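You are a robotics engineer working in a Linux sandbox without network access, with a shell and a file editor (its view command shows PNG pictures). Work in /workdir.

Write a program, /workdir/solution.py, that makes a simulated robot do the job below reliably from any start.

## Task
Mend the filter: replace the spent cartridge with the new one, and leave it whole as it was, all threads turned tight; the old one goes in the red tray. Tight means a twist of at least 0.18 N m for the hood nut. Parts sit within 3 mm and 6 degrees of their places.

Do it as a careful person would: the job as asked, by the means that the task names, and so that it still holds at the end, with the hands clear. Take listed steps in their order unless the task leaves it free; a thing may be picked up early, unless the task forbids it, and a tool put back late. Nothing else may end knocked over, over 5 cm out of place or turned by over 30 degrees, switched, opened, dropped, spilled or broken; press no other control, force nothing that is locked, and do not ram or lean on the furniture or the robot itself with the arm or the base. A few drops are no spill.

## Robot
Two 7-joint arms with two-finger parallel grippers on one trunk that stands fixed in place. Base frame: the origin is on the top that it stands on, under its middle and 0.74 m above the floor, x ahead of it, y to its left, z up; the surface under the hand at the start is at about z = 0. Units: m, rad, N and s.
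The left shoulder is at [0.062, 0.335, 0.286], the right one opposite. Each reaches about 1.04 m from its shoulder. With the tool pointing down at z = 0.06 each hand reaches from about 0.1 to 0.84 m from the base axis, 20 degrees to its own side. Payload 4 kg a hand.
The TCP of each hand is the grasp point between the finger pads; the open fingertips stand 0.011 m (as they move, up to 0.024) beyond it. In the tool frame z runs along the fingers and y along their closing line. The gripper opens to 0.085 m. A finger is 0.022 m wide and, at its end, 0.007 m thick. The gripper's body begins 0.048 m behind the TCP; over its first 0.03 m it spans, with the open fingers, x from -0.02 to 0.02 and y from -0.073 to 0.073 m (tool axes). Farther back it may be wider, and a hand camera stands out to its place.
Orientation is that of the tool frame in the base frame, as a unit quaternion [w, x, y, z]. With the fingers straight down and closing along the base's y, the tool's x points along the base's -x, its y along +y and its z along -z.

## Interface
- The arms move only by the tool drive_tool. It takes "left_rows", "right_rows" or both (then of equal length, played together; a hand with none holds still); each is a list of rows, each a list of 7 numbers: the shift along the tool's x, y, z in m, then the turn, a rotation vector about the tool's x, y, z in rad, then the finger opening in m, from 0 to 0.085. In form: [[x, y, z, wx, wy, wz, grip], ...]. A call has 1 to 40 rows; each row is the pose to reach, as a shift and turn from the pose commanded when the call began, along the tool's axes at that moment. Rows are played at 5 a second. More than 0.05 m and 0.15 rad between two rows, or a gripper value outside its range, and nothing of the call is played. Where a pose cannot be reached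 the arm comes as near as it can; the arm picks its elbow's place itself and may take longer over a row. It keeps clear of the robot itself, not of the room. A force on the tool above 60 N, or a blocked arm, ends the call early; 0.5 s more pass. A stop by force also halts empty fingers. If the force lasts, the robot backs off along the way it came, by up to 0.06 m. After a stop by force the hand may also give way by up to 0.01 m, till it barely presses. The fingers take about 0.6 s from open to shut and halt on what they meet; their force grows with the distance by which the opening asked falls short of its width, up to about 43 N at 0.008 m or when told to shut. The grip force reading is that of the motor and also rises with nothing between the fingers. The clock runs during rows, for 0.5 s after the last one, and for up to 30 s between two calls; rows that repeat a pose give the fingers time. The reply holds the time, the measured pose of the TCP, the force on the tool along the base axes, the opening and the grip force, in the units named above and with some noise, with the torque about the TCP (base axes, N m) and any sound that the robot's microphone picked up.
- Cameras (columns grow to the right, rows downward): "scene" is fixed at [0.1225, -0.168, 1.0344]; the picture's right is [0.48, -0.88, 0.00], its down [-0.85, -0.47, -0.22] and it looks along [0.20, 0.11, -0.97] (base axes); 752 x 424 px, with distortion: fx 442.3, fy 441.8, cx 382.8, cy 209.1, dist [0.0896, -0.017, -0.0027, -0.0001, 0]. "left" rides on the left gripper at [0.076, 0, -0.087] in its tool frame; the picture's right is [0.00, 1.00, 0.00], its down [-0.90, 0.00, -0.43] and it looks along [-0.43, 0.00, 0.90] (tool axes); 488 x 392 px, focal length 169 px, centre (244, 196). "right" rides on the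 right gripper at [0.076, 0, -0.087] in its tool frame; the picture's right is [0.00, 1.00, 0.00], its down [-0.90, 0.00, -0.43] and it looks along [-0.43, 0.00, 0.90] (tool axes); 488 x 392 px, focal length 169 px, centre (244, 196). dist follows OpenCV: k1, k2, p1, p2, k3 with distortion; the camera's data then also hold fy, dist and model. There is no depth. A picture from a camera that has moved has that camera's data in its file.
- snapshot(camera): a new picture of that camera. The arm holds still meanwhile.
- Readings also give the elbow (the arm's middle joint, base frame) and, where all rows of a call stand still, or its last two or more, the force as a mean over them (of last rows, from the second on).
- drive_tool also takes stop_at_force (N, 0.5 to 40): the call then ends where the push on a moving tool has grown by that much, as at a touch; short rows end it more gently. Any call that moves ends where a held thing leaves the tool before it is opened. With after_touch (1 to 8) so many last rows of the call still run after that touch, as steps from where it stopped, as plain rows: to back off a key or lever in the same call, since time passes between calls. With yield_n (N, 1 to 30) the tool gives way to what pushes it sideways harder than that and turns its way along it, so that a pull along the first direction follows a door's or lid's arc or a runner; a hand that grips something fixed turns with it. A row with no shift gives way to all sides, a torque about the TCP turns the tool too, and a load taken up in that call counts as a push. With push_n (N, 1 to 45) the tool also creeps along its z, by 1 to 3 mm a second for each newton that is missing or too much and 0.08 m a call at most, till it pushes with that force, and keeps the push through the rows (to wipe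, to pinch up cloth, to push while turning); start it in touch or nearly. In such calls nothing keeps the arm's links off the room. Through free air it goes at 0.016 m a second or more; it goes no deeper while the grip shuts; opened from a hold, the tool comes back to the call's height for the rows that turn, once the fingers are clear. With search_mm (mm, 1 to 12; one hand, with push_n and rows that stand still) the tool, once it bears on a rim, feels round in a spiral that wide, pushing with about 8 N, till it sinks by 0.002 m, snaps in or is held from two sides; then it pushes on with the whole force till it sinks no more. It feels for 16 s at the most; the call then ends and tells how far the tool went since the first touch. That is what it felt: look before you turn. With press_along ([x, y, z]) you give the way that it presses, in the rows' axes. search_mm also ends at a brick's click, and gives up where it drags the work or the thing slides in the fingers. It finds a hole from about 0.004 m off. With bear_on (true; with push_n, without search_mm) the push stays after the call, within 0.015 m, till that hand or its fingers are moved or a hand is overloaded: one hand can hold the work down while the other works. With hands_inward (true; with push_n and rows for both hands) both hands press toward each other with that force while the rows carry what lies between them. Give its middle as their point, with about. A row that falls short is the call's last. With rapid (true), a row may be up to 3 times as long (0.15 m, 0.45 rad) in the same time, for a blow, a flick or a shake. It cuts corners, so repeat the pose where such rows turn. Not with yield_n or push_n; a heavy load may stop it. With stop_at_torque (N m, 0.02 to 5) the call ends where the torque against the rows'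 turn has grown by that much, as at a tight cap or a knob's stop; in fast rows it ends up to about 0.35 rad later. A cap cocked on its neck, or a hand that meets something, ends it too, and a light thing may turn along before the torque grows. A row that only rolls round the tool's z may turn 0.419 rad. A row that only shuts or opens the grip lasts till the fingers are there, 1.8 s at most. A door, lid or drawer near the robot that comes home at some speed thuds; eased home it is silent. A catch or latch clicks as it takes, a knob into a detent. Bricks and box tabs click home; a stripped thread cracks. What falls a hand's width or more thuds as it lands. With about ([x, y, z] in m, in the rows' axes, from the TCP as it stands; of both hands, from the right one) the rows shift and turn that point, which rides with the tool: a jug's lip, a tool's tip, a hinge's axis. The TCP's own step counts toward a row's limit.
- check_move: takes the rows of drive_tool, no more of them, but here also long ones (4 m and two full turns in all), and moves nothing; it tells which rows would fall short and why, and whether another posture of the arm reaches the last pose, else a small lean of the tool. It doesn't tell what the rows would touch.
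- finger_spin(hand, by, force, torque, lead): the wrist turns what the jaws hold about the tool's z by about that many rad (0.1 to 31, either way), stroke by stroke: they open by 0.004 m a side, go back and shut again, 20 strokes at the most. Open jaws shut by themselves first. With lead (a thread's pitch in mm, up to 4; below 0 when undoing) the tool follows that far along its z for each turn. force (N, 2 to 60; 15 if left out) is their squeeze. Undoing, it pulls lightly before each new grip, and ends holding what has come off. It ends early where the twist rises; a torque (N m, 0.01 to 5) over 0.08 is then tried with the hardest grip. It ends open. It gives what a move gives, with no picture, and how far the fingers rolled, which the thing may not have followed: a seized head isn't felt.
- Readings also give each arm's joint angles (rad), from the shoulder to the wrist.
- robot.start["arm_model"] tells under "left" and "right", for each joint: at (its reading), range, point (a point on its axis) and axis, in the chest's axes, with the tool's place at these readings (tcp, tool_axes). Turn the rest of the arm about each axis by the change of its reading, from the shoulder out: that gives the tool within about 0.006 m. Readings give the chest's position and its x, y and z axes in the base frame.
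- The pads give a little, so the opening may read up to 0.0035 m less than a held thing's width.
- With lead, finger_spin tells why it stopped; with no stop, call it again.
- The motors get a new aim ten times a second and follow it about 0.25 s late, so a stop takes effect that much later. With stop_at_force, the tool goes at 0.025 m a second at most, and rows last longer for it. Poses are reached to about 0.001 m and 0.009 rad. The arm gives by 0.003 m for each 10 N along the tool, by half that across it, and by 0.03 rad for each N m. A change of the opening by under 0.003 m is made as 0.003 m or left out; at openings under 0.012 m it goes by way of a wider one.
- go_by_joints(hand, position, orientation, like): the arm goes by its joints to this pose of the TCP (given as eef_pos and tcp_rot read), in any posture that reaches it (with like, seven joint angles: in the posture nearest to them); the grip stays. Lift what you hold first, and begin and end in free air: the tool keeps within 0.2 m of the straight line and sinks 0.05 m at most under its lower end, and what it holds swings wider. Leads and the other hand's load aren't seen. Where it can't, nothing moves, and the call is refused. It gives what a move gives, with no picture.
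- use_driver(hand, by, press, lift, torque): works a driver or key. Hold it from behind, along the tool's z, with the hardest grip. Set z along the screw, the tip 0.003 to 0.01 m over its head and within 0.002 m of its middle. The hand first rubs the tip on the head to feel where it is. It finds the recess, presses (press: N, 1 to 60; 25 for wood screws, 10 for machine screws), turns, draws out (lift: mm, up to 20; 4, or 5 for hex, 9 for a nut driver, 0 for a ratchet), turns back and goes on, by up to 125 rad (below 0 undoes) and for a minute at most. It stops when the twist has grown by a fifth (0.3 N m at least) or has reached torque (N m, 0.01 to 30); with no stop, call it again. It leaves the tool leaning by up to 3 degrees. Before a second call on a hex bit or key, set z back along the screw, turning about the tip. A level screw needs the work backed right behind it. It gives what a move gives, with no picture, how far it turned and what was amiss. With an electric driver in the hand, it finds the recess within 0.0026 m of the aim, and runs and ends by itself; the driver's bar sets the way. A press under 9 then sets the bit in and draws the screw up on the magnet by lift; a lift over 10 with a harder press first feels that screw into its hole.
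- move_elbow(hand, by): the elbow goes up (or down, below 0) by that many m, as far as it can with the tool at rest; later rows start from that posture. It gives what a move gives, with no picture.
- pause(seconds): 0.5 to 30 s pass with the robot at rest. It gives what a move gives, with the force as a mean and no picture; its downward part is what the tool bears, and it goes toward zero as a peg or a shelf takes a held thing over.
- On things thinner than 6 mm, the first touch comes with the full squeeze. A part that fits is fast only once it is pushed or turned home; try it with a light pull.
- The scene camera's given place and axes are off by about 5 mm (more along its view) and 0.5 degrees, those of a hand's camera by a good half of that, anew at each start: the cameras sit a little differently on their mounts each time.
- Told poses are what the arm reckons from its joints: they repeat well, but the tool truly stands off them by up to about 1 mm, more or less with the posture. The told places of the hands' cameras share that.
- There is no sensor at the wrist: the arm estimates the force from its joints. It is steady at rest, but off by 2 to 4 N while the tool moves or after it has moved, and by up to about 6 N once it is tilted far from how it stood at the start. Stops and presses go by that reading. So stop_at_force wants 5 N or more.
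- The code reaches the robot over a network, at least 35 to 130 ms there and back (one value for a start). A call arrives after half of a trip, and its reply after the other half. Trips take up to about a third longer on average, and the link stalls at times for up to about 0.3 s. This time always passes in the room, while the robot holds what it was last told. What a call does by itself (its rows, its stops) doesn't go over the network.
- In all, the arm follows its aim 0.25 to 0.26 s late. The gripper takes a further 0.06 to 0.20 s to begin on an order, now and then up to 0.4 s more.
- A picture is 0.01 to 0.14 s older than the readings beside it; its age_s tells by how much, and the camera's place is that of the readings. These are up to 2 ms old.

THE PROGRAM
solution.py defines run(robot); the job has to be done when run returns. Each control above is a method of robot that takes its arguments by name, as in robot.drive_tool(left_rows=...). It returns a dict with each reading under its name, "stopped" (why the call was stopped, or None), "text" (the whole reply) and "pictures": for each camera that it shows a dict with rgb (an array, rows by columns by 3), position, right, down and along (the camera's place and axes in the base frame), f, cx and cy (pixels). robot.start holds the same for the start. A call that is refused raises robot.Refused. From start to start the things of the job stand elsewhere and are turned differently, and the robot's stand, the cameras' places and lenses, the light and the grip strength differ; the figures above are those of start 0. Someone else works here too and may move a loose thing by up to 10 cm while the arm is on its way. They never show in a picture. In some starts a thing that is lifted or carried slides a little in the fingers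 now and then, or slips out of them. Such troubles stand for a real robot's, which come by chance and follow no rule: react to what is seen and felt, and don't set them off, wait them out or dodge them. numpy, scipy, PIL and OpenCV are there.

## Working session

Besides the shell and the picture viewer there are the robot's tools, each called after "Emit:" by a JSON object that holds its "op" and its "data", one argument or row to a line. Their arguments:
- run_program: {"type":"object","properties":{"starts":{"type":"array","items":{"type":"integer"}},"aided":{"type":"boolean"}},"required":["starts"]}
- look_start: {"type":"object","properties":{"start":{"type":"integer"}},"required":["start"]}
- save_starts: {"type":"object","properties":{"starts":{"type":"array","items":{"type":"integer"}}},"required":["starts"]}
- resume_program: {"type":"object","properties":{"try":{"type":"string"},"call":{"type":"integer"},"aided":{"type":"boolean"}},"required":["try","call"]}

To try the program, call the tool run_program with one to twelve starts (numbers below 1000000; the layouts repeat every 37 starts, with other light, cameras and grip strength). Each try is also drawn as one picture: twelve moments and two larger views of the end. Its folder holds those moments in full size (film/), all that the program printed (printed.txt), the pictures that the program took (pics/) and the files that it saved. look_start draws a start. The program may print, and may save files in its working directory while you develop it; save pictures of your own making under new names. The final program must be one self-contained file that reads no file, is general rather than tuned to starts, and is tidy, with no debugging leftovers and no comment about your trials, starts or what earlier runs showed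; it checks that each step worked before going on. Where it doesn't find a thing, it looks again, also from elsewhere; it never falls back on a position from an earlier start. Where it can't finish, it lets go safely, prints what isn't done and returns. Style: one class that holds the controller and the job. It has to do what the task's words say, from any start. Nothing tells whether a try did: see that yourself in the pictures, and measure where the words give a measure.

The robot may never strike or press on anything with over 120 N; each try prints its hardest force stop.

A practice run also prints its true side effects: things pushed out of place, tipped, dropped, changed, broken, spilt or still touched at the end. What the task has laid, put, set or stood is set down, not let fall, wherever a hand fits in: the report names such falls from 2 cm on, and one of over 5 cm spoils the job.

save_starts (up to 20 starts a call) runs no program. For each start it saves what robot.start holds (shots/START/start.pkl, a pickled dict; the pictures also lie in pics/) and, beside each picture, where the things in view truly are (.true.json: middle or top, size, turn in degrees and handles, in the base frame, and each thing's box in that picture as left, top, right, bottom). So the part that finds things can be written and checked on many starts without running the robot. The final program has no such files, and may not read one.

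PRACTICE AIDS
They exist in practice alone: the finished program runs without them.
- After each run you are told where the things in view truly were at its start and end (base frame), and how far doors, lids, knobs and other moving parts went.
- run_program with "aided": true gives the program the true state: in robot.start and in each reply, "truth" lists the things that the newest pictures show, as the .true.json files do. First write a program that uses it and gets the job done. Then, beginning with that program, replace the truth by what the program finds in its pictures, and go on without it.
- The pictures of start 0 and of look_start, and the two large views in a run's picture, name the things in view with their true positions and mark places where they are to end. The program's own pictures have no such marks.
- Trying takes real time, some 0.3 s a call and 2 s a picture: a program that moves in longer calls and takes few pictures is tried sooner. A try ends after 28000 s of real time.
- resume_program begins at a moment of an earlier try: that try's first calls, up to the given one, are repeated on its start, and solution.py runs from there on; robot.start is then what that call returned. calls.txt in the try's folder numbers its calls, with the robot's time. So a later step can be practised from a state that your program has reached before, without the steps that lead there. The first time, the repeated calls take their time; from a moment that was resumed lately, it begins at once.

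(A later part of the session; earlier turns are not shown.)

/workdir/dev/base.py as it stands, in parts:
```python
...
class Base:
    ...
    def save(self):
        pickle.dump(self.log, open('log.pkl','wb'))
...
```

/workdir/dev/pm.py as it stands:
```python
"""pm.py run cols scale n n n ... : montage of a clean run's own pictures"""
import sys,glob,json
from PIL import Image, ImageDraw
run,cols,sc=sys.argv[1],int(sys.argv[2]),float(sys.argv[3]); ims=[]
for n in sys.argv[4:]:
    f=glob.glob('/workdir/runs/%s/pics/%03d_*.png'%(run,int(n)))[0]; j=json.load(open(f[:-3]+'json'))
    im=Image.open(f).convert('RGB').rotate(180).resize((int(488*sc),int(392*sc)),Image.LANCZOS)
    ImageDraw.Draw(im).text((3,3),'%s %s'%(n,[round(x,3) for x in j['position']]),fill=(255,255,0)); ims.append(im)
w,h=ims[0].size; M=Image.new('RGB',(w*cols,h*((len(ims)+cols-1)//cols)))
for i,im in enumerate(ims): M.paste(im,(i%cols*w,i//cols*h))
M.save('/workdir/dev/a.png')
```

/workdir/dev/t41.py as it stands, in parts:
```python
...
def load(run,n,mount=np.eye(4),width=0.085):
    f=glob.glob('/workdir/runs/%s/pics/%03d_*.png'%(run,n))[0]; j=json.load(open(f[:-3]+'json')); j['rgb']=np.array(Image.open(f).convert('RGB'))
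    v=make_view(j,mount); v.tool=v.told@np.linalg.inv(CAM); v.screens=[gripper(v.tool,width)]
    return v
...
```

View /workdir/dev/a.png

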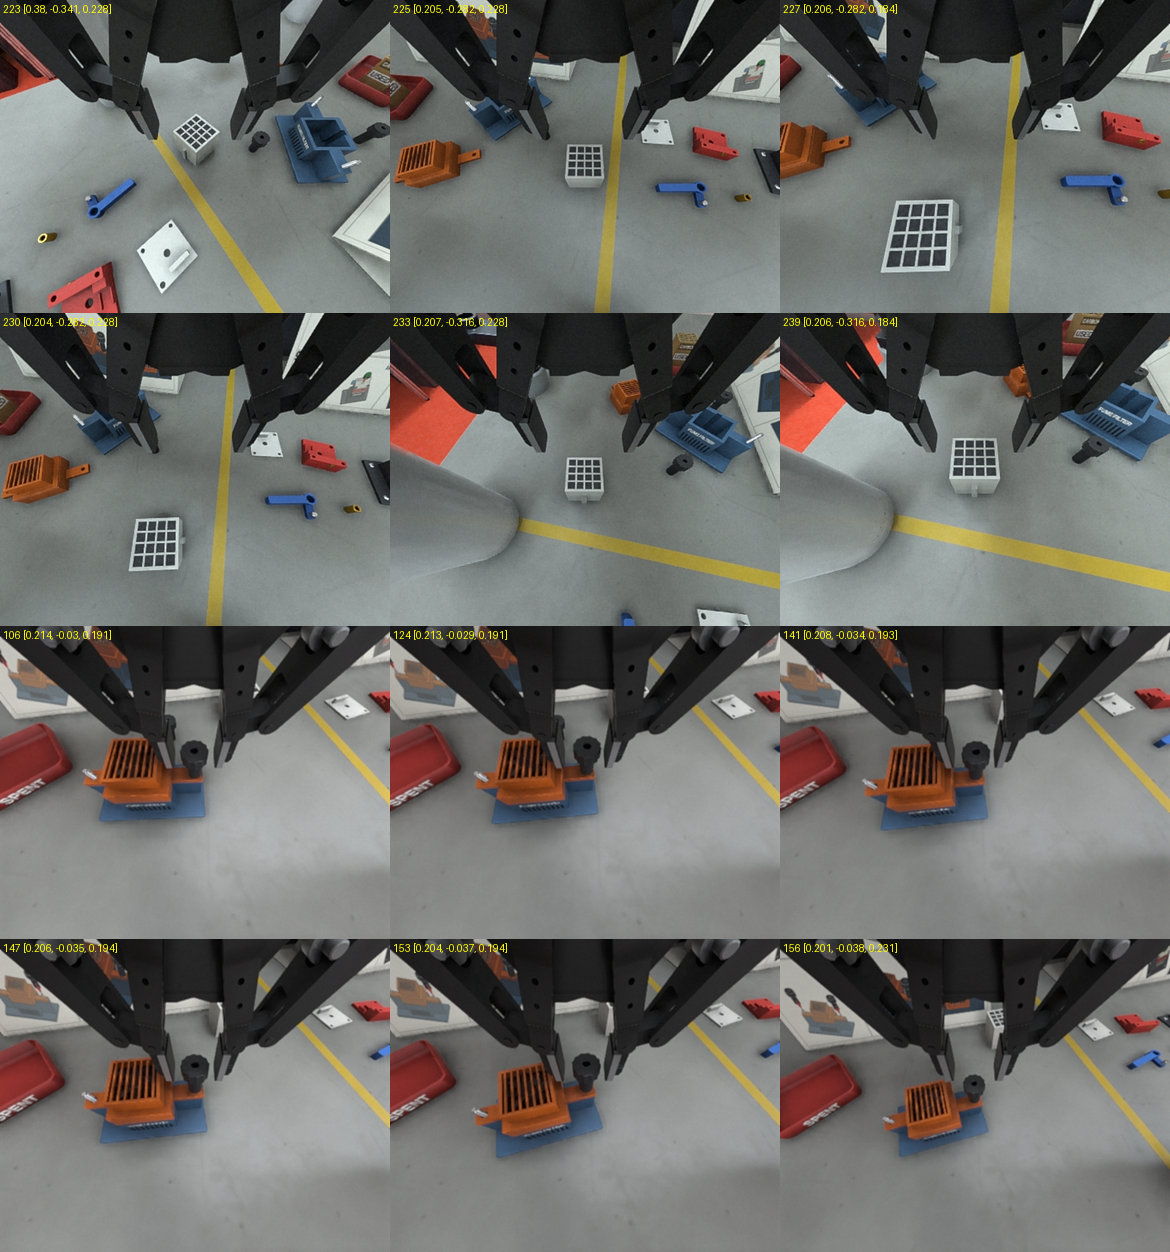

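Emit:
{"op": "run_program", "data": {
  "starts": [370026,555029,740030,81234,209871,333444,412009,598123,671902,725551,913377,987001]
}}

```text
start 370026: the program ran to its end; ended at 846 s after 544 calls; force stops 0; side effects: none; picture: runs/046_start370026/film.png
truly, at the start (base frame, m): filter tub middle [0.266, -0.091, 0.033], turned -105.0 degrees; new cartridge middle [0.255, -0.22, 0.028], turned 14.0 degrees; fan hood middle [0.266, -0.091, 0.066], turned -105.0 degrees; hood nut middle [0.281, -0.035, 0.072], turned -105.0 degrees; hood nut middle [0.251, -0.147, 0.072], turned -105.0 degrees; red tray top [0.305, 0.193, 0.004], turned -65.0 degrees; fume filter leaflet middle [0.541, -0.031, 0.133], turned -82.0 degrees; extruder cover middle [0.34, -0.445, 0.007], turned -84.0 degrees; extruder body middle [0.33, -0.545, 0.011], turned -98.0 degrees; tension lever middle [0.22, -0.479, 0.007], turned -80.0 degrees; scrap tray middle [0.305, 0.193, 0.013], turned -65.0 degrees; pivot bush middle [0.23, -0.57, 0.008], turned -90.0 degrees; extruder leaflet middle [0.559, -0.68, 0.133], turned -90.0 degrees
truly, at the end (base frame, m): filter tub middle [0.266, -0.091, 0.033], turned -105.0 degrees; fan hood middle [0.267, -0.091, 0.066], turned -105.0 degrees; hood nut middle [0.281, -0.035, 0.072], turned 72.0 degrees; hood nut middle [0.252, -0.147, 0.072], turned 81.0 degrees; spent cartridge middle [0.308, 0.194, 0.032], turned -63.0 degrees; red tray top [0.305, 0.193, 0.004], turned -65.0 degrees; fume filter leaflet middle [0.541, -0.031, 0.133], turned -82.0 degrees; pivot bush middle [0.23, -0.57, 0.008], turned -90.0 degrees; scrap tray middle [0.305, 0.193, 0.013], turned -65.0 degrees; tension lever middle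 [0.22, -0.479, 0.007], turned -80.0 degrees; extruder body middle [0.33, -0.545, 0.011], turned -98.0 degrees; extruder cover middle [0.34, -0.445, 0.007], turned -84.0 degrees; idler bearing middle [0.23, -0.79, 0.004], turned -90.0 degrees; feed knob middle [0.305, -0.78, 0.007], turned 90.0 degrees; extruder leaflet middle [0.559, -0.68, 0.133], turned -90.0 degrees; drive gear middle [0.23, -0.85, 0.007], turned 90.0 degrees
While trying to put the first nut on: the nut isn't seen where it should be
A nut is tight; the twist on it read 0.43 N m.
A nut is tight; the twist on it read 0.42 N m.
The filter is mended.

start 555029: the program ran to its end; ended at 945 s after 591 calls; force stops 0; side effects: none; picture: runs/046_start555029/film.png
truly, at the start (base frame, m): filter tub middle [0.545, 0.429, 0.033], turned -122.0 degrees; new cartridge middle [0.4, 0.363, 0.028], turned -82.0 degrees; fan hood middle [0.545, 0.429, 0.066], turned -122.0 degrees; hood nut middle [0.576, 0.479, 0.072], turned -122.0 degrees; hood nut middle [0.514, 0.38, 0.072], turned -122.0 degrees; red tray top [0.756, 0.563, 0.004], turned -131.0 degrees; extruder cover middle [0.35, 0.081, 0.007], turned -129.0 degrees; extruder body middle [0.272, 0.018, 0.011], turned -143.0 degrees; extruder leaflet middle [0.338, -0.239, 0.133], turned -135.0 degrees; tension lever middle [0.241, 0.142, 0.007], turned -125.0 degrees; pivot bush middle [0.184, 0.071, 0.008], turned -135.0 degrees; scrap tray middle [0.756, 0.563, 0.013], turned -131.0 degrees
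truly, at the end (base frame, m): filter tub middle [0.545, 0.429, 0.033], turned -122.0 degrees; fan hood middle [0.546, 0.429, 0.066], turned -122.0 degrees; hood nut middle [0.576, 0.478, 0.072], turned -66.0 degrees; hood nut middle [0.514, 0.38, 0.072], turned 8.0 degrees; spent cartridge middle [0.742, 0.558, 0.032], turned -36.0 degrees; red tray top [0.756, 0.563, 0.004], turned -131.0 degrees; fume filter leaflet middle [0.728, 0.187, 0.133], turned -126.0 degrees; scrap tray middle [0.756, 0.563, 0.013], turned -131.0 degrees; extruder cover middle [0.35, 0.081, 0.007], turned -129.0 degrees; extruder body middle [0.272, 0.018, 0.011], turned -143.0 degrees; extruder leaflet middle [0.338, -0.239, 0.133], turned -135.0 degrees; tension lever middle [0.241, 0.142, 0.007], turned -125.0 degrees; pivot bush middle [0.184, 0.071, 0.008], turned -135.0 degrees
While trying to put the new cartridge in: the new cartridge slipped out of the fingers
While trying to put the new cartridge in: the new cartridge has been moved
While trying to put the new cartridge in: the new cartridge slipped out of the fingers
A nut is tight; the twist on it read 0.47 N m.
A nut is tight; the twist on it read 0.33 N m.
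The filter is mended.

start 740030: the program ran to its end; ended at 896 s after 557 calls; force stops 0; side effects: none; picture: runs/046_start740030/film.png
truly, at the start (base frame, m): filter tub middle [0.64, 0.449, 0.033], turned -114.0 degrees; new cartridge middle [0.603, 0.291, 0.028], turned -98.0 degrees; fan hood middle [0.64, 0.449, 0.066], turned -114.0 degrees; hood nut middle [0.664, 0.502, 0.072], turned -114.0 degrees; hood nut middle [0.617, 0.396, 0.072], turned -114.0 degrees; red tray top [0.786, 0.578, 0.004], turned -118.0 degrees; extruder leaflet middle [0.374, -0.204, 0.133], turned -135.0 degrees; extruder body middle [0.308, 0.053, 0.011], turned -143.0 degrees; extruder cover middle [0.385, 0.117, 0.007], turned -129.0 degrees; pivot bush middle [0.219, 0.106, 0.008], turned -135.0 degrees; tension lever middle [0.277, 0.178, 0.007], turned -125.0 degrees; feed knob middle [0.124, -0.095, 0.007], turned 45.0 degrees; scrap tray middle [0.786, 0.578, 0.013], turned -118.0 degrees
truly, at the end (base frame, m): filter tub middle [0.64, 0.449, 0.033], turned -114.0 degrees; fan hood middle [0.64, 0.449, 0.066], turned -114.0 degrees; hood nut middle [0.663, 0.502, 0.072], turned -22.0 degrees; hood nut middle [0.617, 0.396, 0.072], turned 31.0 degrees; spent cartridge middle [0.776, 0.575, 0.032], turned -28.0 degrees; red tray top [0.786, 0.578, 0.004], turned -118.0 degrees; scrap tray middle [0.786, 0.578, 0.013], turned -118.0 degrees; fume filter leaflet middle [0.853, 0.277, 0.133], turned -138.0 degrees; extruder leaflet middle [0.374, -0.204, 0.133], turned -135.0 degrees; extruder body middle [0.308, 0.053, 0.011], turned -143.0 degrees; extruder cover middle [0.385, 0.117, 0.007], turned -129.0 degrees; pivot bush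 middle [0.219, 0.106, 0.008], turned -135.0 degrees; tension lever middle [0.277, 0.178, 0.007], turned -125.0 degrees; feed knob middle [0.124, -0.095, 0.007], turned 45.0 degrees
A nut is tight; the twist on it read 0.36 N m.
A nut is tight; the twist on it read 0.33 N m.
The filter is mended.

start 81234: the program ran to its end; ended at 839 s after 528 calls; force stops 0; side effects: none; picture: runs/046_start81234/film.png
truly, at the start (base frame, m): filter tub middle [0.328, -0.012, 0.033], turned -115.0 degrees; new cartridge middle [0.312, -0.186, 0.028], turned -89.0 degrees; fan hood middle [0.328, -0.012, 0.066], turned -115.0 degrees; hood nut middle [0.352, 0.041, 0.072], turned -115.0 degrees; hood nut middle [0.304, -0.065, 0.072], turned -115.0 degrees; red tray top [0.346, 0.234, 0.004], turned -63.0 degrees; scrap tray middle [0.346, 0.234, 0.013], turned -63.0 degrees; fume filter leaflet middle [0.576, -0.069, 0.133], turned -88.0 degrees; extruder cover middle [0.39, -0.395, 0.007], turned -84.0 degrees; extruder body middle [0.38, -0.495, 0.011], turned -98.0 degrees; tension lever middle [0.27, -0.429, 0.007], turned -80.0 degrees
truly, at the end (base frame, m): filter tub middle [0.327, -0.012, 0.033], turned -116.0 degrees; fan hood middle [0.327, -0.012, 0.066], turned -115.0 degrees; hood nut middle [0.352, 0.04, 0.072], turned 98.0 degrees; hood nut middle [0.302, -0.065, 0.072], turned 48.0 degrees; spent cartridge middle [0.346, 0.236, 0.032], turned -66.0 degrees; red tray top [0.346, 0.234, 0.004], turned -63.0 degrees; fume filter leaflet middle [0.576, -0.069, 0.133], turned -88.0 degrees; scrap tray middle [0.346, 0.234, 0.013], turned -63.0 degrees; pivot bush middle [0.28, -0.52, 0.008], turned -90.0 degrees;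 tension lever middle [0.27, -0.429, 0.007], turned -80.0 degrees; extruder body middle [0.38, -0.495, 0.011], turned -98.0 degrees; idler bearing middle [0.28, -0.74, 0.004], turned -90.0 degrees; extruder cover middle [0.39, -0.395, 0.007], turned -84.0 degrees; feed knob middle [0.355, -0.73, 0.007], turned 90.0 degrees; drive gear middle [0.28, -0.8, 0.007], turned 90.0 degrees; hex screwdriver middle [0.393, -0.881, 0.076], turned -90.0 degrees
A nut is tight; the twist on it read 0.40 N m.
A nut is tight; the twist on it read 0.37 N m.
The filter is mended.

start 209871: the program ran to its end; ended at 864 s after 540 calls; force stops 0; side effects: none; picture: runs/046_start209871/film.png
truly, at the start (base frame, m): filter tub middle [0.493, 0.383, 0.033], turned -113.0 degrees; new cartridge middle [0.599, 0.311, 0.028], turned 9.0 degrees; fan hood middle [0.493, 0.383, 0.066], turned -113.0 degrees; hood nut middle [0.515, 0.436, 0.072], turned -113.0 degrees; hood nut middle [0.47, 0.329, 0.072], turned -113.0 degrees; red tray top [0.723, 0.468, 0.004], turned -146.0 degrees; extruder cover middle [0.35, 0.081, 0.007], turned -129.0 degrees; extruder body middle [0.272, 0.018, 0.011], turned -143.0 degrees; extruder leaflet middle [0.338, -0.24, 0.133], turned -135.0 degrees; tension lever middle [0.241, 0.142, 0.007], turned -125.0 degrees; pivot bush middle [0.184, 0.071, 0.008], turned -135.0 degrees; scrap tray middle [0.723, 0.468, 0.013], turned -146.0 degrees; fume filter leaflet middle [0.733, 0.149, 0.133], turned -138.0 degrees
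truly, at the end (base frame, m): filter tub middle [0.492, 0.383, 0.033], turned -113.0 degrees; fan hood middle [0.492, 0.384, 0.066], turned -113.0 degrees; hood nut middle [0.515, 0.436, 0.072], turned -18.0 degrees; hood nut middle [0.47, 0.329, 0.072], turned -7.0 degrees; spent cartridge middle [0.724, 0.469, 0.032], turned -55.0 degrees; red tray top [0.723, 0.468, 0.004], turned -146.0 degrees; extruder cover middle [0.35, 0.081, 0.007], turned -129.0 degrees; extruder body middle [0.272, 0.018, 0.011], turned -143.0 degrees; scrap tray middle [0.723, 0.468, 0.013], turned -146.0 degrees; extruder leaflet middle [0.338, -0.24, 0.133], turned -135.0 degrees; tension lever middle [0.241, 0.142, 0.007], turned -125.0 degrees; pivot bush middle [0.184, 0.071, 0.008], turned -135.0 degrees; fume filter leaflet middle [0.733, 0.149, 0.133], turned -138.0 degrees
A nut is tight; the twist on it read 0.40 N m.
While trying to put the second nut on: the nut has been moved
A nut is tight; the twist on it read 0.47 N m.
The filter is mended.

start 333444: the program ran to its end; ended at 877 s after 552 calls; force stops 0; side effects: none; picture: runs/046_start333444/film.png
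truly, at the start (base frame, m): filter tub middle [0.236, -0.107, 0.033], turned -54.0 degrees; new cartridge middle [0.376, -0.126, 0.028], turned 65.0 degrees; fan hood middle [0.236, -0.107, 0.066], turned -54.0 degrees; hood nut middle [0.202, -0.06, 0.072], turned -54.0 degrees; hood nut middle [0.27, -0.154, 0.072], turned -54.0 degrees; red tray top [0.31, 0.127, 0.004], turned -102.0 degrees; fume filter leaflet middle [0.619, -0.176, 0.133], turned -91.0 degrees; scrap tray middle [0.31, 0.127, 0.013], turned -102.0 degrees; extruder cover middle [0.39, -0.495, 0.007], turned -84.0 degrees; tension lever middle [0.27, -0.529, 0.007], turned -80.0 degrees; extruder body middle [0.38, -0.595, 0.011], turned -98.0 degrees; pivot bush middle [0.28, -0.62, 0.008], turned -90.0 degrees
truly, at the end (base frame, m): filter tub middle [0.236, -0.107, 0.033], turned -54.0 degrees; fan hood middle [0.235, -0.108, 0.066], turned -54.0 degrees; hood nut middle [0.202, -0.06, 0.072], turned 88.0 degrees; hood nut middle [0.269, -0.155, 0.072], turned 68.0 degrees; spent cartridge middle [0.313, 0.131, 0.032], turned -13.0 degrees; scrap tray middle [0.31, 0.127, 0.013], turned -102.0 degrees; pivot bush middle [0.28, -0.62, 0.008], turned -90.0 degrees; tension lever middle [0.27, -0.529, 0.007], turned -80.0 degrees; extruder body middle [0.38, -0.595, 0.011], turned -98.0 degrees; fume filter leaflet middle [0.619, -0.176, 0.133], turned -91.0 degrees; extruder cover middle [0.39, -0.495, 0.007], turned -84.0 degrees; idler bearing middle [0.28, -0.84, 0.004], turned -90.0 degrees
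While trying to take the hood off: the hood slipped out of the fingers
A nut is tight; the twist on it read 0.34 N m.
A nut is tight; the twist on it read 0.42 N m.
The filter is mended.

start 412009: the program ran to its end; ended at 928 s after 584 calls; force stops 0; side effects: none; picture: runs/046_start412009/film.png
truly, at the start (base frame, m): filter tub middle [0.611, 0.336, 0.033], turned -122.0 degrees; new cartridge middle [0.376, 0.321, 0.028], turned -111.0 degrees; fan hood middle [0.61, 0.336, 0.066], turned -122.0 degrees; hood nut middle [0.641, 0.385, 0.072], turned -122.0 degrees; hood nut middle [0.58, 0.287, 0.072], turned -122.0 degrees; red tray top [0.736, 0.481, 0.004], turned -117.0 degrees; extruder body middle [0.308, 0.053, 0.011], turned -143.0 degrees; extruder cover middle [0.385, 0.117, 0.007], turned -129.0 degrees; tension lever middle [0.277, 0.178, 0.007], turned -125.0 degrees; pivot bush middle [0.219, 0.106, 0.008], turned -135.0 degrees; extruder leaflet middle [0.374, -0.204, 0.133], turned -135.0 degrees; feed knob middle [0.124, -0.095, 0.007], turned 45.0 degrees; idler bearing middle [0.064, -0.05, 0.004], turned -135.0 degrees; cap screw middle [0.102, -0.173, 0.022], turned 45.0 degrees
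truly, at the end (base frame, m): filter tub middle [0.611, 0.336, 0.033], turned -122.0 degrees; fan hood middle [0.611, 0.336, 0.066], turned -122.0 degrees; hood nut middle [0.641, 0.385, 0.072], turned -62.0 degrees; hood nut middle [0.58, 0.287, 0.072], turned 149.0 degrees; spent cartridge middle [0.738, 0.48, 0.032], turned -117.0 degrees; red tray top [0.736, 0.481, 0.004], turned -117.0 degrees; fume filter leaflet middle [0.824, 0.273, 0.133], turned -134.0 degrees; scrap tray middle [0.736, 0.481, 0.013], turned -117.0 degrees; extruder leaflet middle [0.374, -0.204, 0.133], turned -135.0 degrees; hex screwdriver middle [0.044, -0.229, 0.076], turned -135.0 degrees; feed knob middle [0.124, -0.095, 0.007], turned 45.0 degrees; extruder cover middle [0.385, 0.117, 0.007], turned -129.0 degrees; extruder body middle [0.308, 0.053, 0.011], turned -143.0 degrees; idler bearing middle [0.064, -0.05, 0.004], turned -135.0 degrees; pivot bush middle [0.219, 0.106, 0.008], turned -135.0 degrees; drive gear middle [0.021, -0.092, 0.007], turned 45.0 degrees
While trying to put the first nut on: the nut isn't seen where it should be
While trying to put the first nut on: the nut no longer stands where it stood
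A nut is tight; the twist on it read 0.32 N m.
A nut is tight; the twist on it read 0.37 N m.
The filter is mended.

start 598123: the program ran to its end; ended at 872 s after 559 calls; force stops 0; side effects: none; picture: runs/046_start598123/film.png
truly, at the start (base frame, m): filter tub middle [0.226, -0.017, 0.033], turned -115.0 degrees; new cartridge middle [0.281, -0.198, 0.028], turned -26.0 degrees; fan hood middle [0.226, -0.016, 0.066], turned -115.0 degrees; hood nut middle [0.25, 0.036, 0.072], turned -115.0 degrees; hood nut middle [0.201, -0.069, 0.072], turned -115.0 degrees; red tray top [0.194, 0.241, 0.004], turned -103.0 degrees; fume filter leaflet middle [0.487, 0.037, 0.133], turned -81.0 degrees; extruder cover middle [0.29, -0.395, 0.007], turned -84.0 degrees; scrap tray middle [0.194, 0.241, 0.013], turned -103.0 degrees; extruder body middle [0.28, -0.495, 0.011], turned -98.0 degrees; extruder leaflet middle [0.509, -0.63, 0.133], turned -90.0 degrees; tension lever middle [0.17, -0.429, 0.007], turned -80.0 degrees
truly, at the end (base frame, m): filter tub middle [0.226, -0.017, 0.033], turned -115.0 degrees; new cartridge middle [0.229, -0.017, 0.036], turned -115.0 degrees; fan hood middle [0.226, -0.017, 0.066], turned -116.0 degrees; hood nut middle [0.251, 0.036, 0.072], turned 54.0 degrees; hood nut middle [0.201, -0.069, 0.072], turned 2.0 degrees; spent cartridge middle [0.197, 0.241, 0.032], turned -105.0 degrees; red tray top [0.194, 0.241, 0.004], turned -103.0 degrees; fume filter leaflet middle [0.487, 0.037, 0.133], turned -81.0 degrees; scrap tray middle [0.194, 0.241, 0.013], turned -103.0 degrees; extruder cover middle [0.29, -0.395, 0.007], turned -84.0 degrees
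A nut is tight; the twist on it read 0.39 N m.
A nut is tight; the twist on it read 0.49 N m.
The filter is mended.

start 671902: the program ran to its end; ended at 862 s after 544 calls; force stops 0; side effects: none; picture: runs/046_start671902/film.png
truly, at the start (base frame, m): filter tub middle [0.328, -0.012, 0.033], turned -115.0 degrees; new cartridge middle [0.312, -0.186, 0.028], turned -89.0 degrees; fan hood middle [0.328, -0.012, 0.066], turned -115.0 degrees; hood nut middle [0.352, 0.04, 0.072], turned -115.0 degrees; hood nut middle [0.304, -0.065, 0.072], turned -115.0 degrees; red tray top [0.346, 0.234, 0.004], turned -63.0 degrees; fume filter leaflet middle [0.576, -0.07, 0.133], turned -88.0 degrees; extruder cover middle [0.39, -0.395, 0.007], turned -84.0 degrees; scrap tray middle [0.346, 0.234, 0.013], turned -63.0 degrees; extruder body middle [0.38, -0.495, 0.011], turned -98.0 degrees; tension lever middle [0.27, -0.429, 0.007], turned -80.0 degrees; pivot bush middle [0.28, -0.52, 0.008], turned -90.0 degrees; extruder leaflet middle [0.609, -0.63, 0.133], turned -90.0 degrees
truly, at the end (base frame, m): filter tub middle [0.328, -0.011, 0.033], turned -115.0 degrees; fan hood middle [0.327, -0.011, 0.066], turned -115.0 degrees; hood nut middle [0.352, 0.041, 0.072], turned 93.0 degrees; hood nut middle [0.303, -0.064, 0.072], turned 58.0 degrees; spent cartridge middle [0.348, 0.232, 0.032], turned -152.0 degrees; red tray top [0.346, 0.234, 0.004], turned -63.0 degrees; fume filter leaflet middle [0.576, -0.07, 0.133], turned -88.0 degrees; scrap tray middle [0.346, 0.234, 0.013], turned -63.0 degrees; pivot bush middle [0.28, -0.52, 0.008], turned -90.0 degrees; tension lever middle [0.27, -0.429, 0.007], turned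 -80.0 degrees; extruder body middle [0.38, -0.495, 0.011], turned -98.0 degrees; idler bearing middle [0.28, -0.74, 0.004], turned -90.0 degrees; extruder cover middle [0.39, -0.395, 0.007], turned -84.0 degrees; feed knob middle [0.355, -0.73, 0.007], turned 90.0 degrees; drive gear middle [0.28, -0.8, 0.007], turned 90.0 degrees; hex screwdriver middle [0.393, -0.881, 0.076], turned -90.0 degrees
A nut is tight; the twist on it read 0.44 N m.
A nut is tight; the twist on it read 0.42 N m.
The filter is mended.

start 725551: the program ran to its end; ended at 826 s after 523 calls; force stops 0; side effects: none; picture: runs/046_start725551/film.png
truly, at the start (base frame, m): filter tub middle [0.226, -0.017, 0.033], turned -115.0 degrees; new cartridge middle [0.281, -0.198, 0.028], turned -26.0 degrees; fan hood middle [0.226, -0.016, 0.066], turned -115.0 degrees; hood nut middle [0.25, 0.036, 0.072], turned -115.0 degrees; hood nut middle [0.201, -0.069, 0.072], turned -115.0 degrees; red tray top [0.194, 0.241, 0.004], turned -103.0 degrees; fume filter leaflet middle [0.487, 0.037, 0.133], turned -81.0 degrees; extruder cover middle [0.29, -0.395, 0.007], turned -84.0 degrees; scrap tray middle [0.194, 0.241, 0.013], turned -103.0 degrees; extruder body middle [0.28, -0.495, 0.011], turned -98.0 degrees; extruder leaflet middle [0.509, -0.63, 0.133], turned -90.0 degrees
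truly, at the end (base frame, m): filter tub middle [0.226, -0.017, 0.033], turned -115.0 degrees; new cartridge middle [0.228, -0.017, 0.036], turned -115.0 degrees; fan hood middle [0.225, -0.015, 0.066], turned -115.0 degrees; hood nut middle [0.25, 0.036, 0.072], turned 34.0 degrees; hood nut middle [0.201, -0.069, 0.072], turned 21.0 degrees; spent cartridge middle [0.195, 0.241, 0.032], turned -105.0 degrees; red tray top [0.194, 0.241, 0.004], turned -103.0 degrees; fume filter leaflet middle [0.487, 0.037, 0.133], turned -81.0 degrees; scrap tray middle [0.194, 0.241, 0.013], turned -103.0 degrees; extruder cover middle [0.29, -0.395, 0.007], turned -84.0 degrees
A nut is tight; the twist on it read 0.35 N m.
A nut is tight; the twist on it read 0.46 N m.
The filter is mended.

start 913377: the program ran to its end; ended at 888 s after 531 calls; force stops 0; side effects: none; picture: runs/046_start913377/film.png
truly, at the start (base frame, m): filter tub middle [0.549, 0.54, 0.033], turned -129.0 degrees; new cartridge middle [0.573, 0.242, 0.028], turned -56.0 degrees; fan hood middle [0.549, 0.54, 0.066], turned -129.0 degrees; hood nut middle [0.585, 0.585, 0.072], turned -129.0 degrees; hood nut middle [0.512, 0.496, 0.072], turned -129.0 degrees; red tray top [0.689, 0.442, 0.004], turned -120.0 degrees; extruder body middle [0.308, 0.053, 0.011], turned -143.0 degrees; extruder cover middle [0.385, 0.117, 0.007], turned -129.0 degrees; tension lever middle [0.277, 0.178, 0.007], turned -125.0 degrees; extruder leaflet middle [0.374, -0.204, 0.133], turned -135.0 degrees; pivot bush middle [0.219, 0.106, 0.008], turned -135.0 degrees; scrap tray middle [0.689, 0.442, 0.013], turned -120.0 degrees; idler bearing middle [0.064, -0.05, 0.004],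 turned -135.0 degrees
truly, at the end (base frame, m): filter tub middle [0.549, 0.54, 0.033], turned -130.0 degrees; fan hood middle [0.549, 0.539, 0.066], turned -129.0 degrees; hood nut middle [0.586, 0.584, 0.072], turned -21.0 degrees; hood nut middle [0.512, 0.495, 0.072], turned -34.0 degrees; spent cartridge middle [0.689, 0.439, 0.032], turned 150.0 degrees; red tray top [0.69, 0.442, 0.004], turned -120.0 degrees; scrap tray middle [0.69, 0.442, 0.013], turned -120.0 degrees; extruder body middle [0.308, 0.053, 0.011], turned -143.0 degrees; extruder cover middle [0.385, 0.117, 0.007], turned -129.0 degrees; tension lever middle [0.277, 0.178, 0.007], turned -125.0 degrees; extruder leaflet middle [0.374, -0.204, 0.133], turned -135.0 degrees; pivot bush middle [0.219, 0.106, 0.008], turned -135.0 degrees; fume filter leaflet middle [0.845, 0.264, 0.133], turned -137.0 degrees
A nut is tight; the twist on it read 0.44 N m.
A nut is tight; the twist on it read 0.51 N m.
The filter is mended.

start 987001: the program ran to its end; ended at 881 s after 530 calls; force stops 0; side effects: none; picture: runs/046_start987001/film.png
truly, at the start (base frame, m): filter tub middle [0.266, -0.091, 0.033], turned -105.0 degrees; new cartridge middle [0.255, -0.22, 0.028], turned 14.0 degrees; fan hood middle [0.266, -0.091, 0.066], turned -105.0 degrees; hood nut middle [0.281, -0.035, 0.072], turned -105.0 degrees; hood nut middle [0.251, -0.147, 0.072], turned -105.0 degrees; red tray top [0.305, 0.193, 0.004], turned -65.0 degrees; fume filter leaflet middle [0.541, -0.031, 0.133], turned -82.0 degrees; extruder cover middle [0.34, -0.445, 0.007], turned -84.0 degrees; scrap tray middle [0.305, 0.193, 0.013], turned -65.0 degrees; extruder body middle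 [0.33, -0.545, 0.011], turned -98.0 degrees; tension lever middle [0.22, -0.479, 0.007], turned -80.0 degrees
truly, at the end (base frame, m): filter tub middle [0.267, -0.091, 0.033], turned -105.0 degrees; fan hood middle [0.268, -0.091, 0.066], turned -105.0 degrees; hood nut middle [0.282, -0.035, 0.072], turned 47.0 degrees; hood nut middle [0.252, -0.147, 0.072], turned 73.0 degrees; spent cartridge middle [0.308, 0.194, 0.032], turned -66.0 degrees; red tray top [0.305, 0.193, 0.004], turned -65.0 degrees; fume filter leaflet middle [0.541, -0.031, 0.133], turned -82.0 degrees; pivot bush middle [0.23, -0.57, 0.008], turned -90.0 degrees; scrap tray middle [0.305, 0.193, 0.013], turned -65.0 degrees; tension lever middle [0.22, -0.479, 0.007], turned -80.0 degrees; extruder body middle [0.33, -0.545, 0.011], turned -98.0 degrees; extruder cover middle [0.34, -0.445, 0.007], turned -84.0 degrees; idler bearing middle [0.23, -0.79, 0.004], turned -90.0 degrees; feed knob middle [0.305, -0.78, 0.007], turned 90.0 degrees; drive gear middle [0.23, -0.85, 0.007], turned 90.0 degrees; extruder leaflet middle [0.559, -0.68, 0.133], turned -90.0 degrees
A nut is tight; the twist on it read 0.42 N m.
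A nut is tight; the twist on it read 0.36 N m.
The filter is mended.
```

```bash
cd /workdir; cmp solution.py runs/046_start987001/solution.py && cmp solution.py runs/045_start502716/solution.py && echo "same file as both batches"; grep -n "^class \|^import \|^from \|open(\|truth\|pickle" solution.py; python - <<'E'
from PIL import Image, ImageDraw
import glob, json, numpy as np
runs=sorted(glob.glob('runs/046_start*'))
W,H=400,300
m=Image.new('RGB',(4*W,3*H))
for k,r in enumerate(runs):
    f=sorted(glob.glob(r+'/pics/*.png'))[-1]
    im=Image.open(f).convert('RGB').crop((144,130,344,280)).resize((W,H),Image.BICUBIC)
    ImageDraw.Draw(im).text((3,3),r[14:],fill='yellow'); m.paste(im,(k%4*W,k//4*H))
m.save('dev/a.png')
out=[]
for f in sorted(glob.glob('runs/046_start412009/pics/*.json')):
    n=int(f.split('/')[-1][:3])
    if 275<=n<=400:
        p=np.round(np.array(json.load(open(f))['position'])*1e3).astype(int); out.append('%d%s'%(n,tuple(map(int,p))))
print(' '.join(out).replace(', ',','))
E
cat runs/045_start*/printed.txt runs/046_start*/printed.txt | grep -v "is tight" | sort | uniq -c; cat runs/045_start*/printed.txt runs/046_start*/printed.txt | grep -o "read [0-9.]*" | sort | sed -n '1p;$p'; grep -l slipped runs/04[56]_start*/printed.txt
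```

```text
same file as both batches
2:from types import SimpleNamespace as Record
4:import cv2
5:import numpy as np
6:from scipy.spatial import KDTree
7:from scipy.spatial.transform import Rotation
645:class FilterJob:
280(470,318,252) 282(640,347,252) 284(610,516,253) 286(441,487,253) 289(470,554,253) 291(634,604,253) 293(686,440,253) 295(522,389,253) 302(566,463,174) 304(573,484,146) 307(573,484,146) 312(560,511,165) 320(582,525,149) 323(514,486,227) 325(514,486,174) 327(514,484,139) 330(515,485,138) 333(637,388,245) 335(703,351,244) 338(703,352,210) 343(702,352,228) 346(578,437,232) 348(578,437,232) 350(578,437,197) 356(577,437,194) 361(577,437,194) 366(577,437,193) 372(577,437,191) 377(576,435,191) 382(576,434,192) 388(576,433,190) 394(588,447,190) 396(602,456,190) 398(616,460,190) 400(632,463,190)
     24 The filter is mended.
      2 While trying to put the first nut on: the nut isn't seen where it should be
      1 While trying to put the first nut on: the nut no longer stands where it stood
      1 While trying to put the hood on: the hood has been moved
      4 While trying to put the hood on: the hood slipped out of the fingers
      2 While trying to put the new cartridge in: the new cartridge has been moved
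      1 While trying to put the new cartridge in: the new cartridge isn't seen where it should be
      2 While trying to put the new cartridge in: the new cartridge slipped out of the fingers
      1 While trying to put the second nut on: the nut has been moved
      1 While trying to put the spent cartridge in the tray: the spent cartridge slipped out of the fingers
      1 While trying to take the hood off: the hood slipped out of the fingers
      1 While trying to take the second nut off: the tub has been moved
read 0.32
read 0.58
runs/045_start280394/printed.txt
runs/045_start358467/printed.txt
runs/045_start637915/printed.txt
runs/046_start333444/printed.txt
runs/046_start555029/printed.txt
```

View /workdir/dev/a.png

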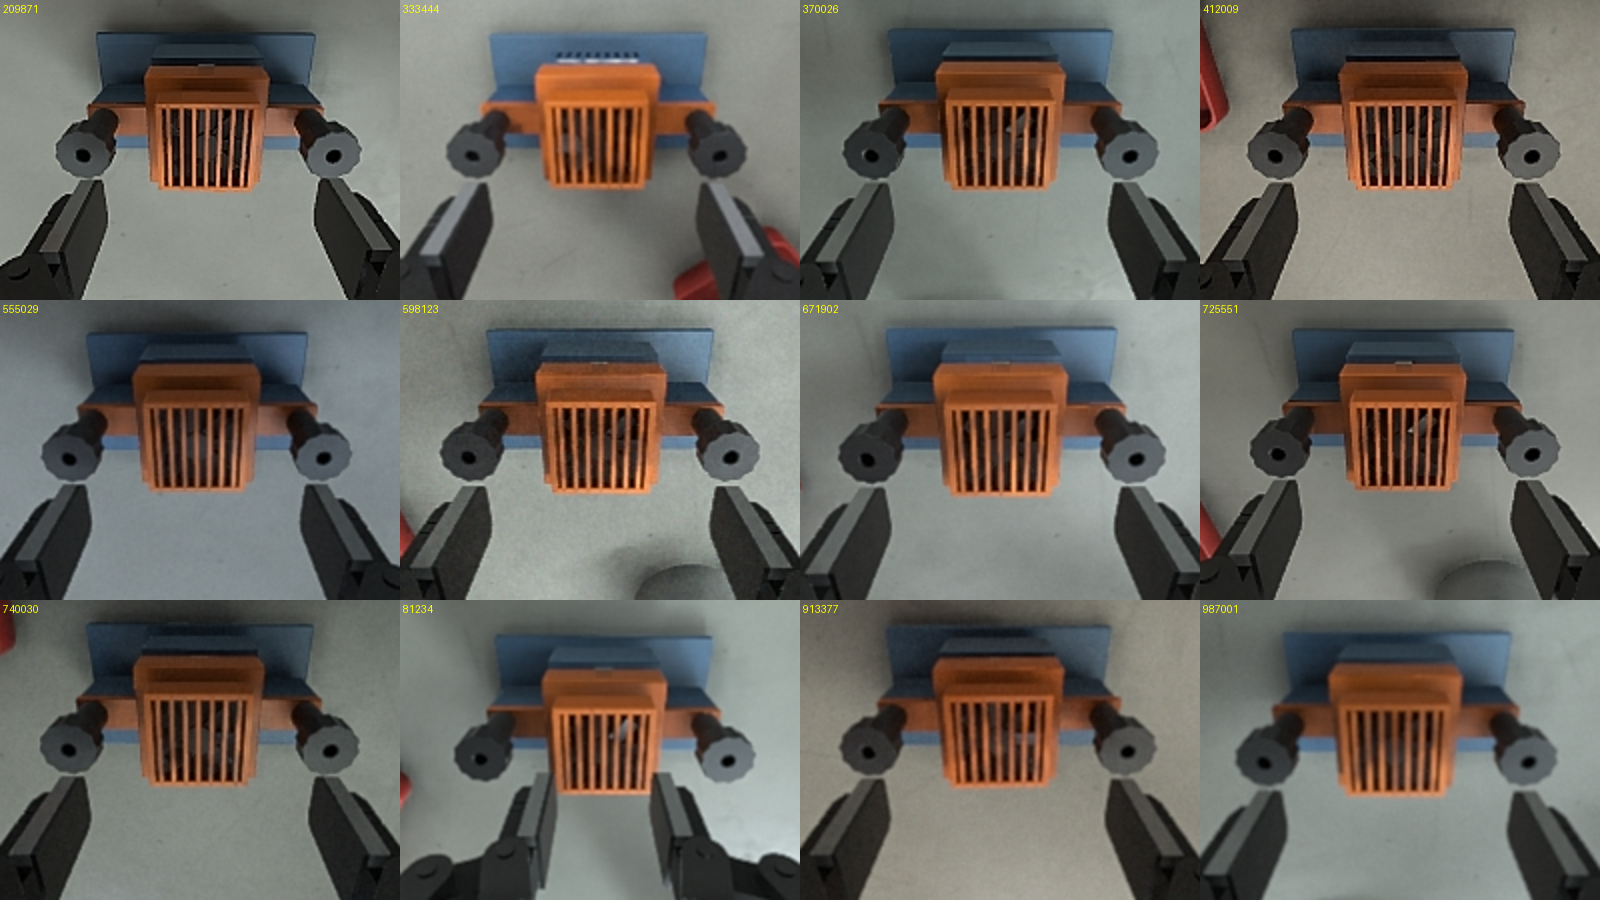

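```bash
cd /workdir; ls runs/046_start412009/pics/*.png | sed 's/.*\///; s/_.*//' | awk '$1>=255 && $1<=330' | tr '\n' ' '; echo; L=$(ls runs/046_start412009/pics/*.png | sed 's/.*\///; s/_.*//' | awk '$1>=255 && $1<280 {print $1+0}' | tail -7); python dev/pm.py 046_start412009 4 0.8 $L 289 302 312 323
```

```text
257 260 262 267 269 271 274 280 282 284 286 289 291 293 295 302 304 307 312 320 323 325 327 330 
```

View /workdir/dev/a.png

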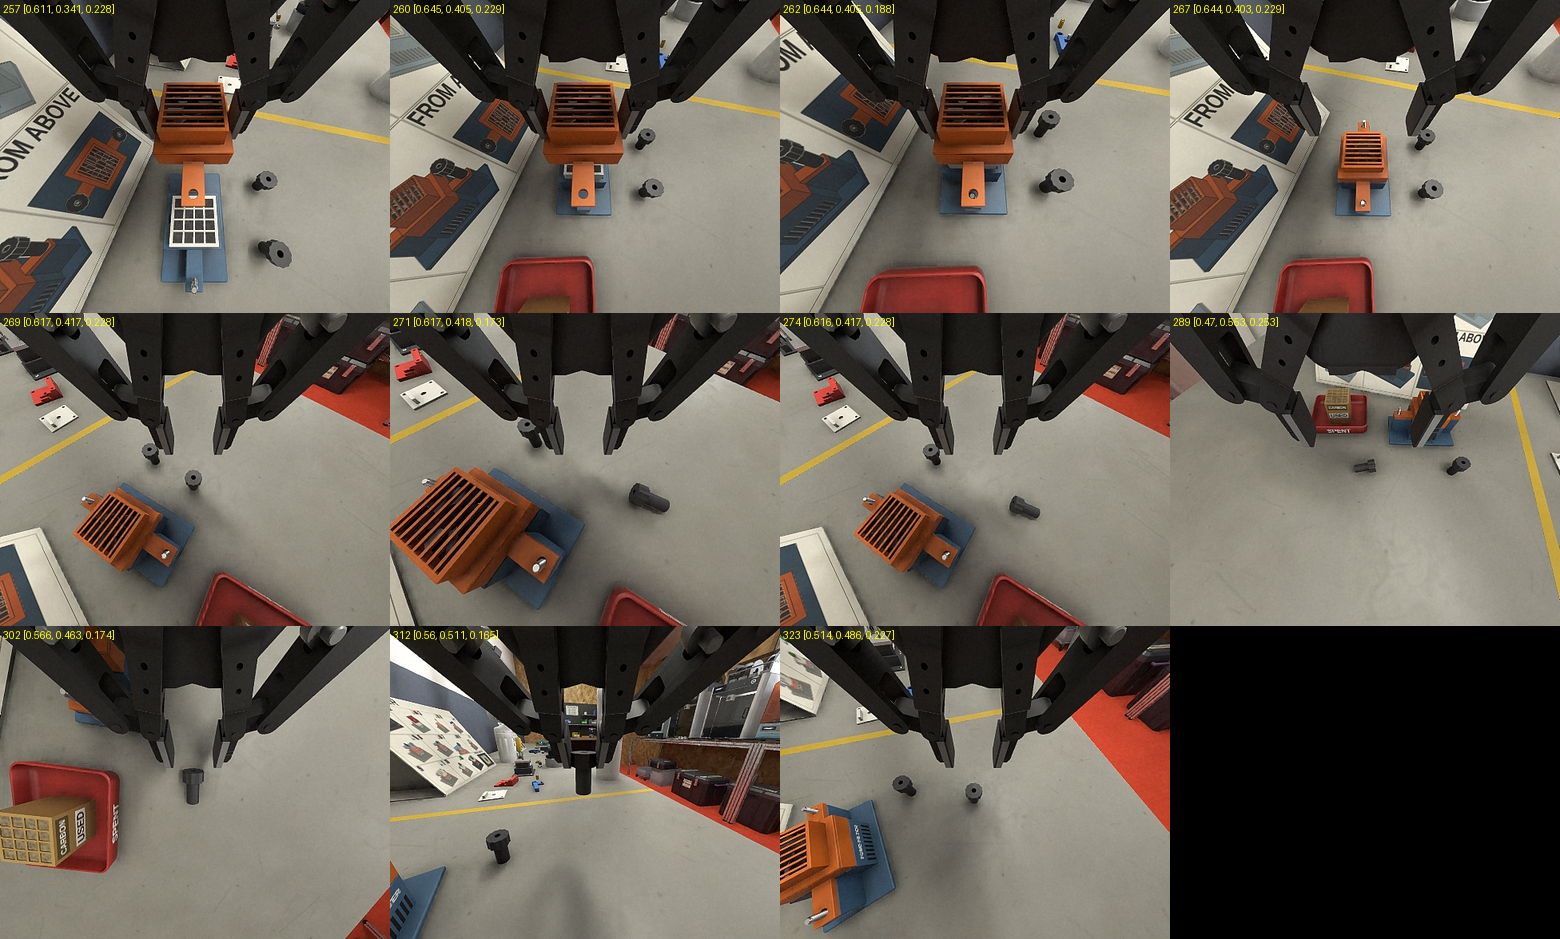

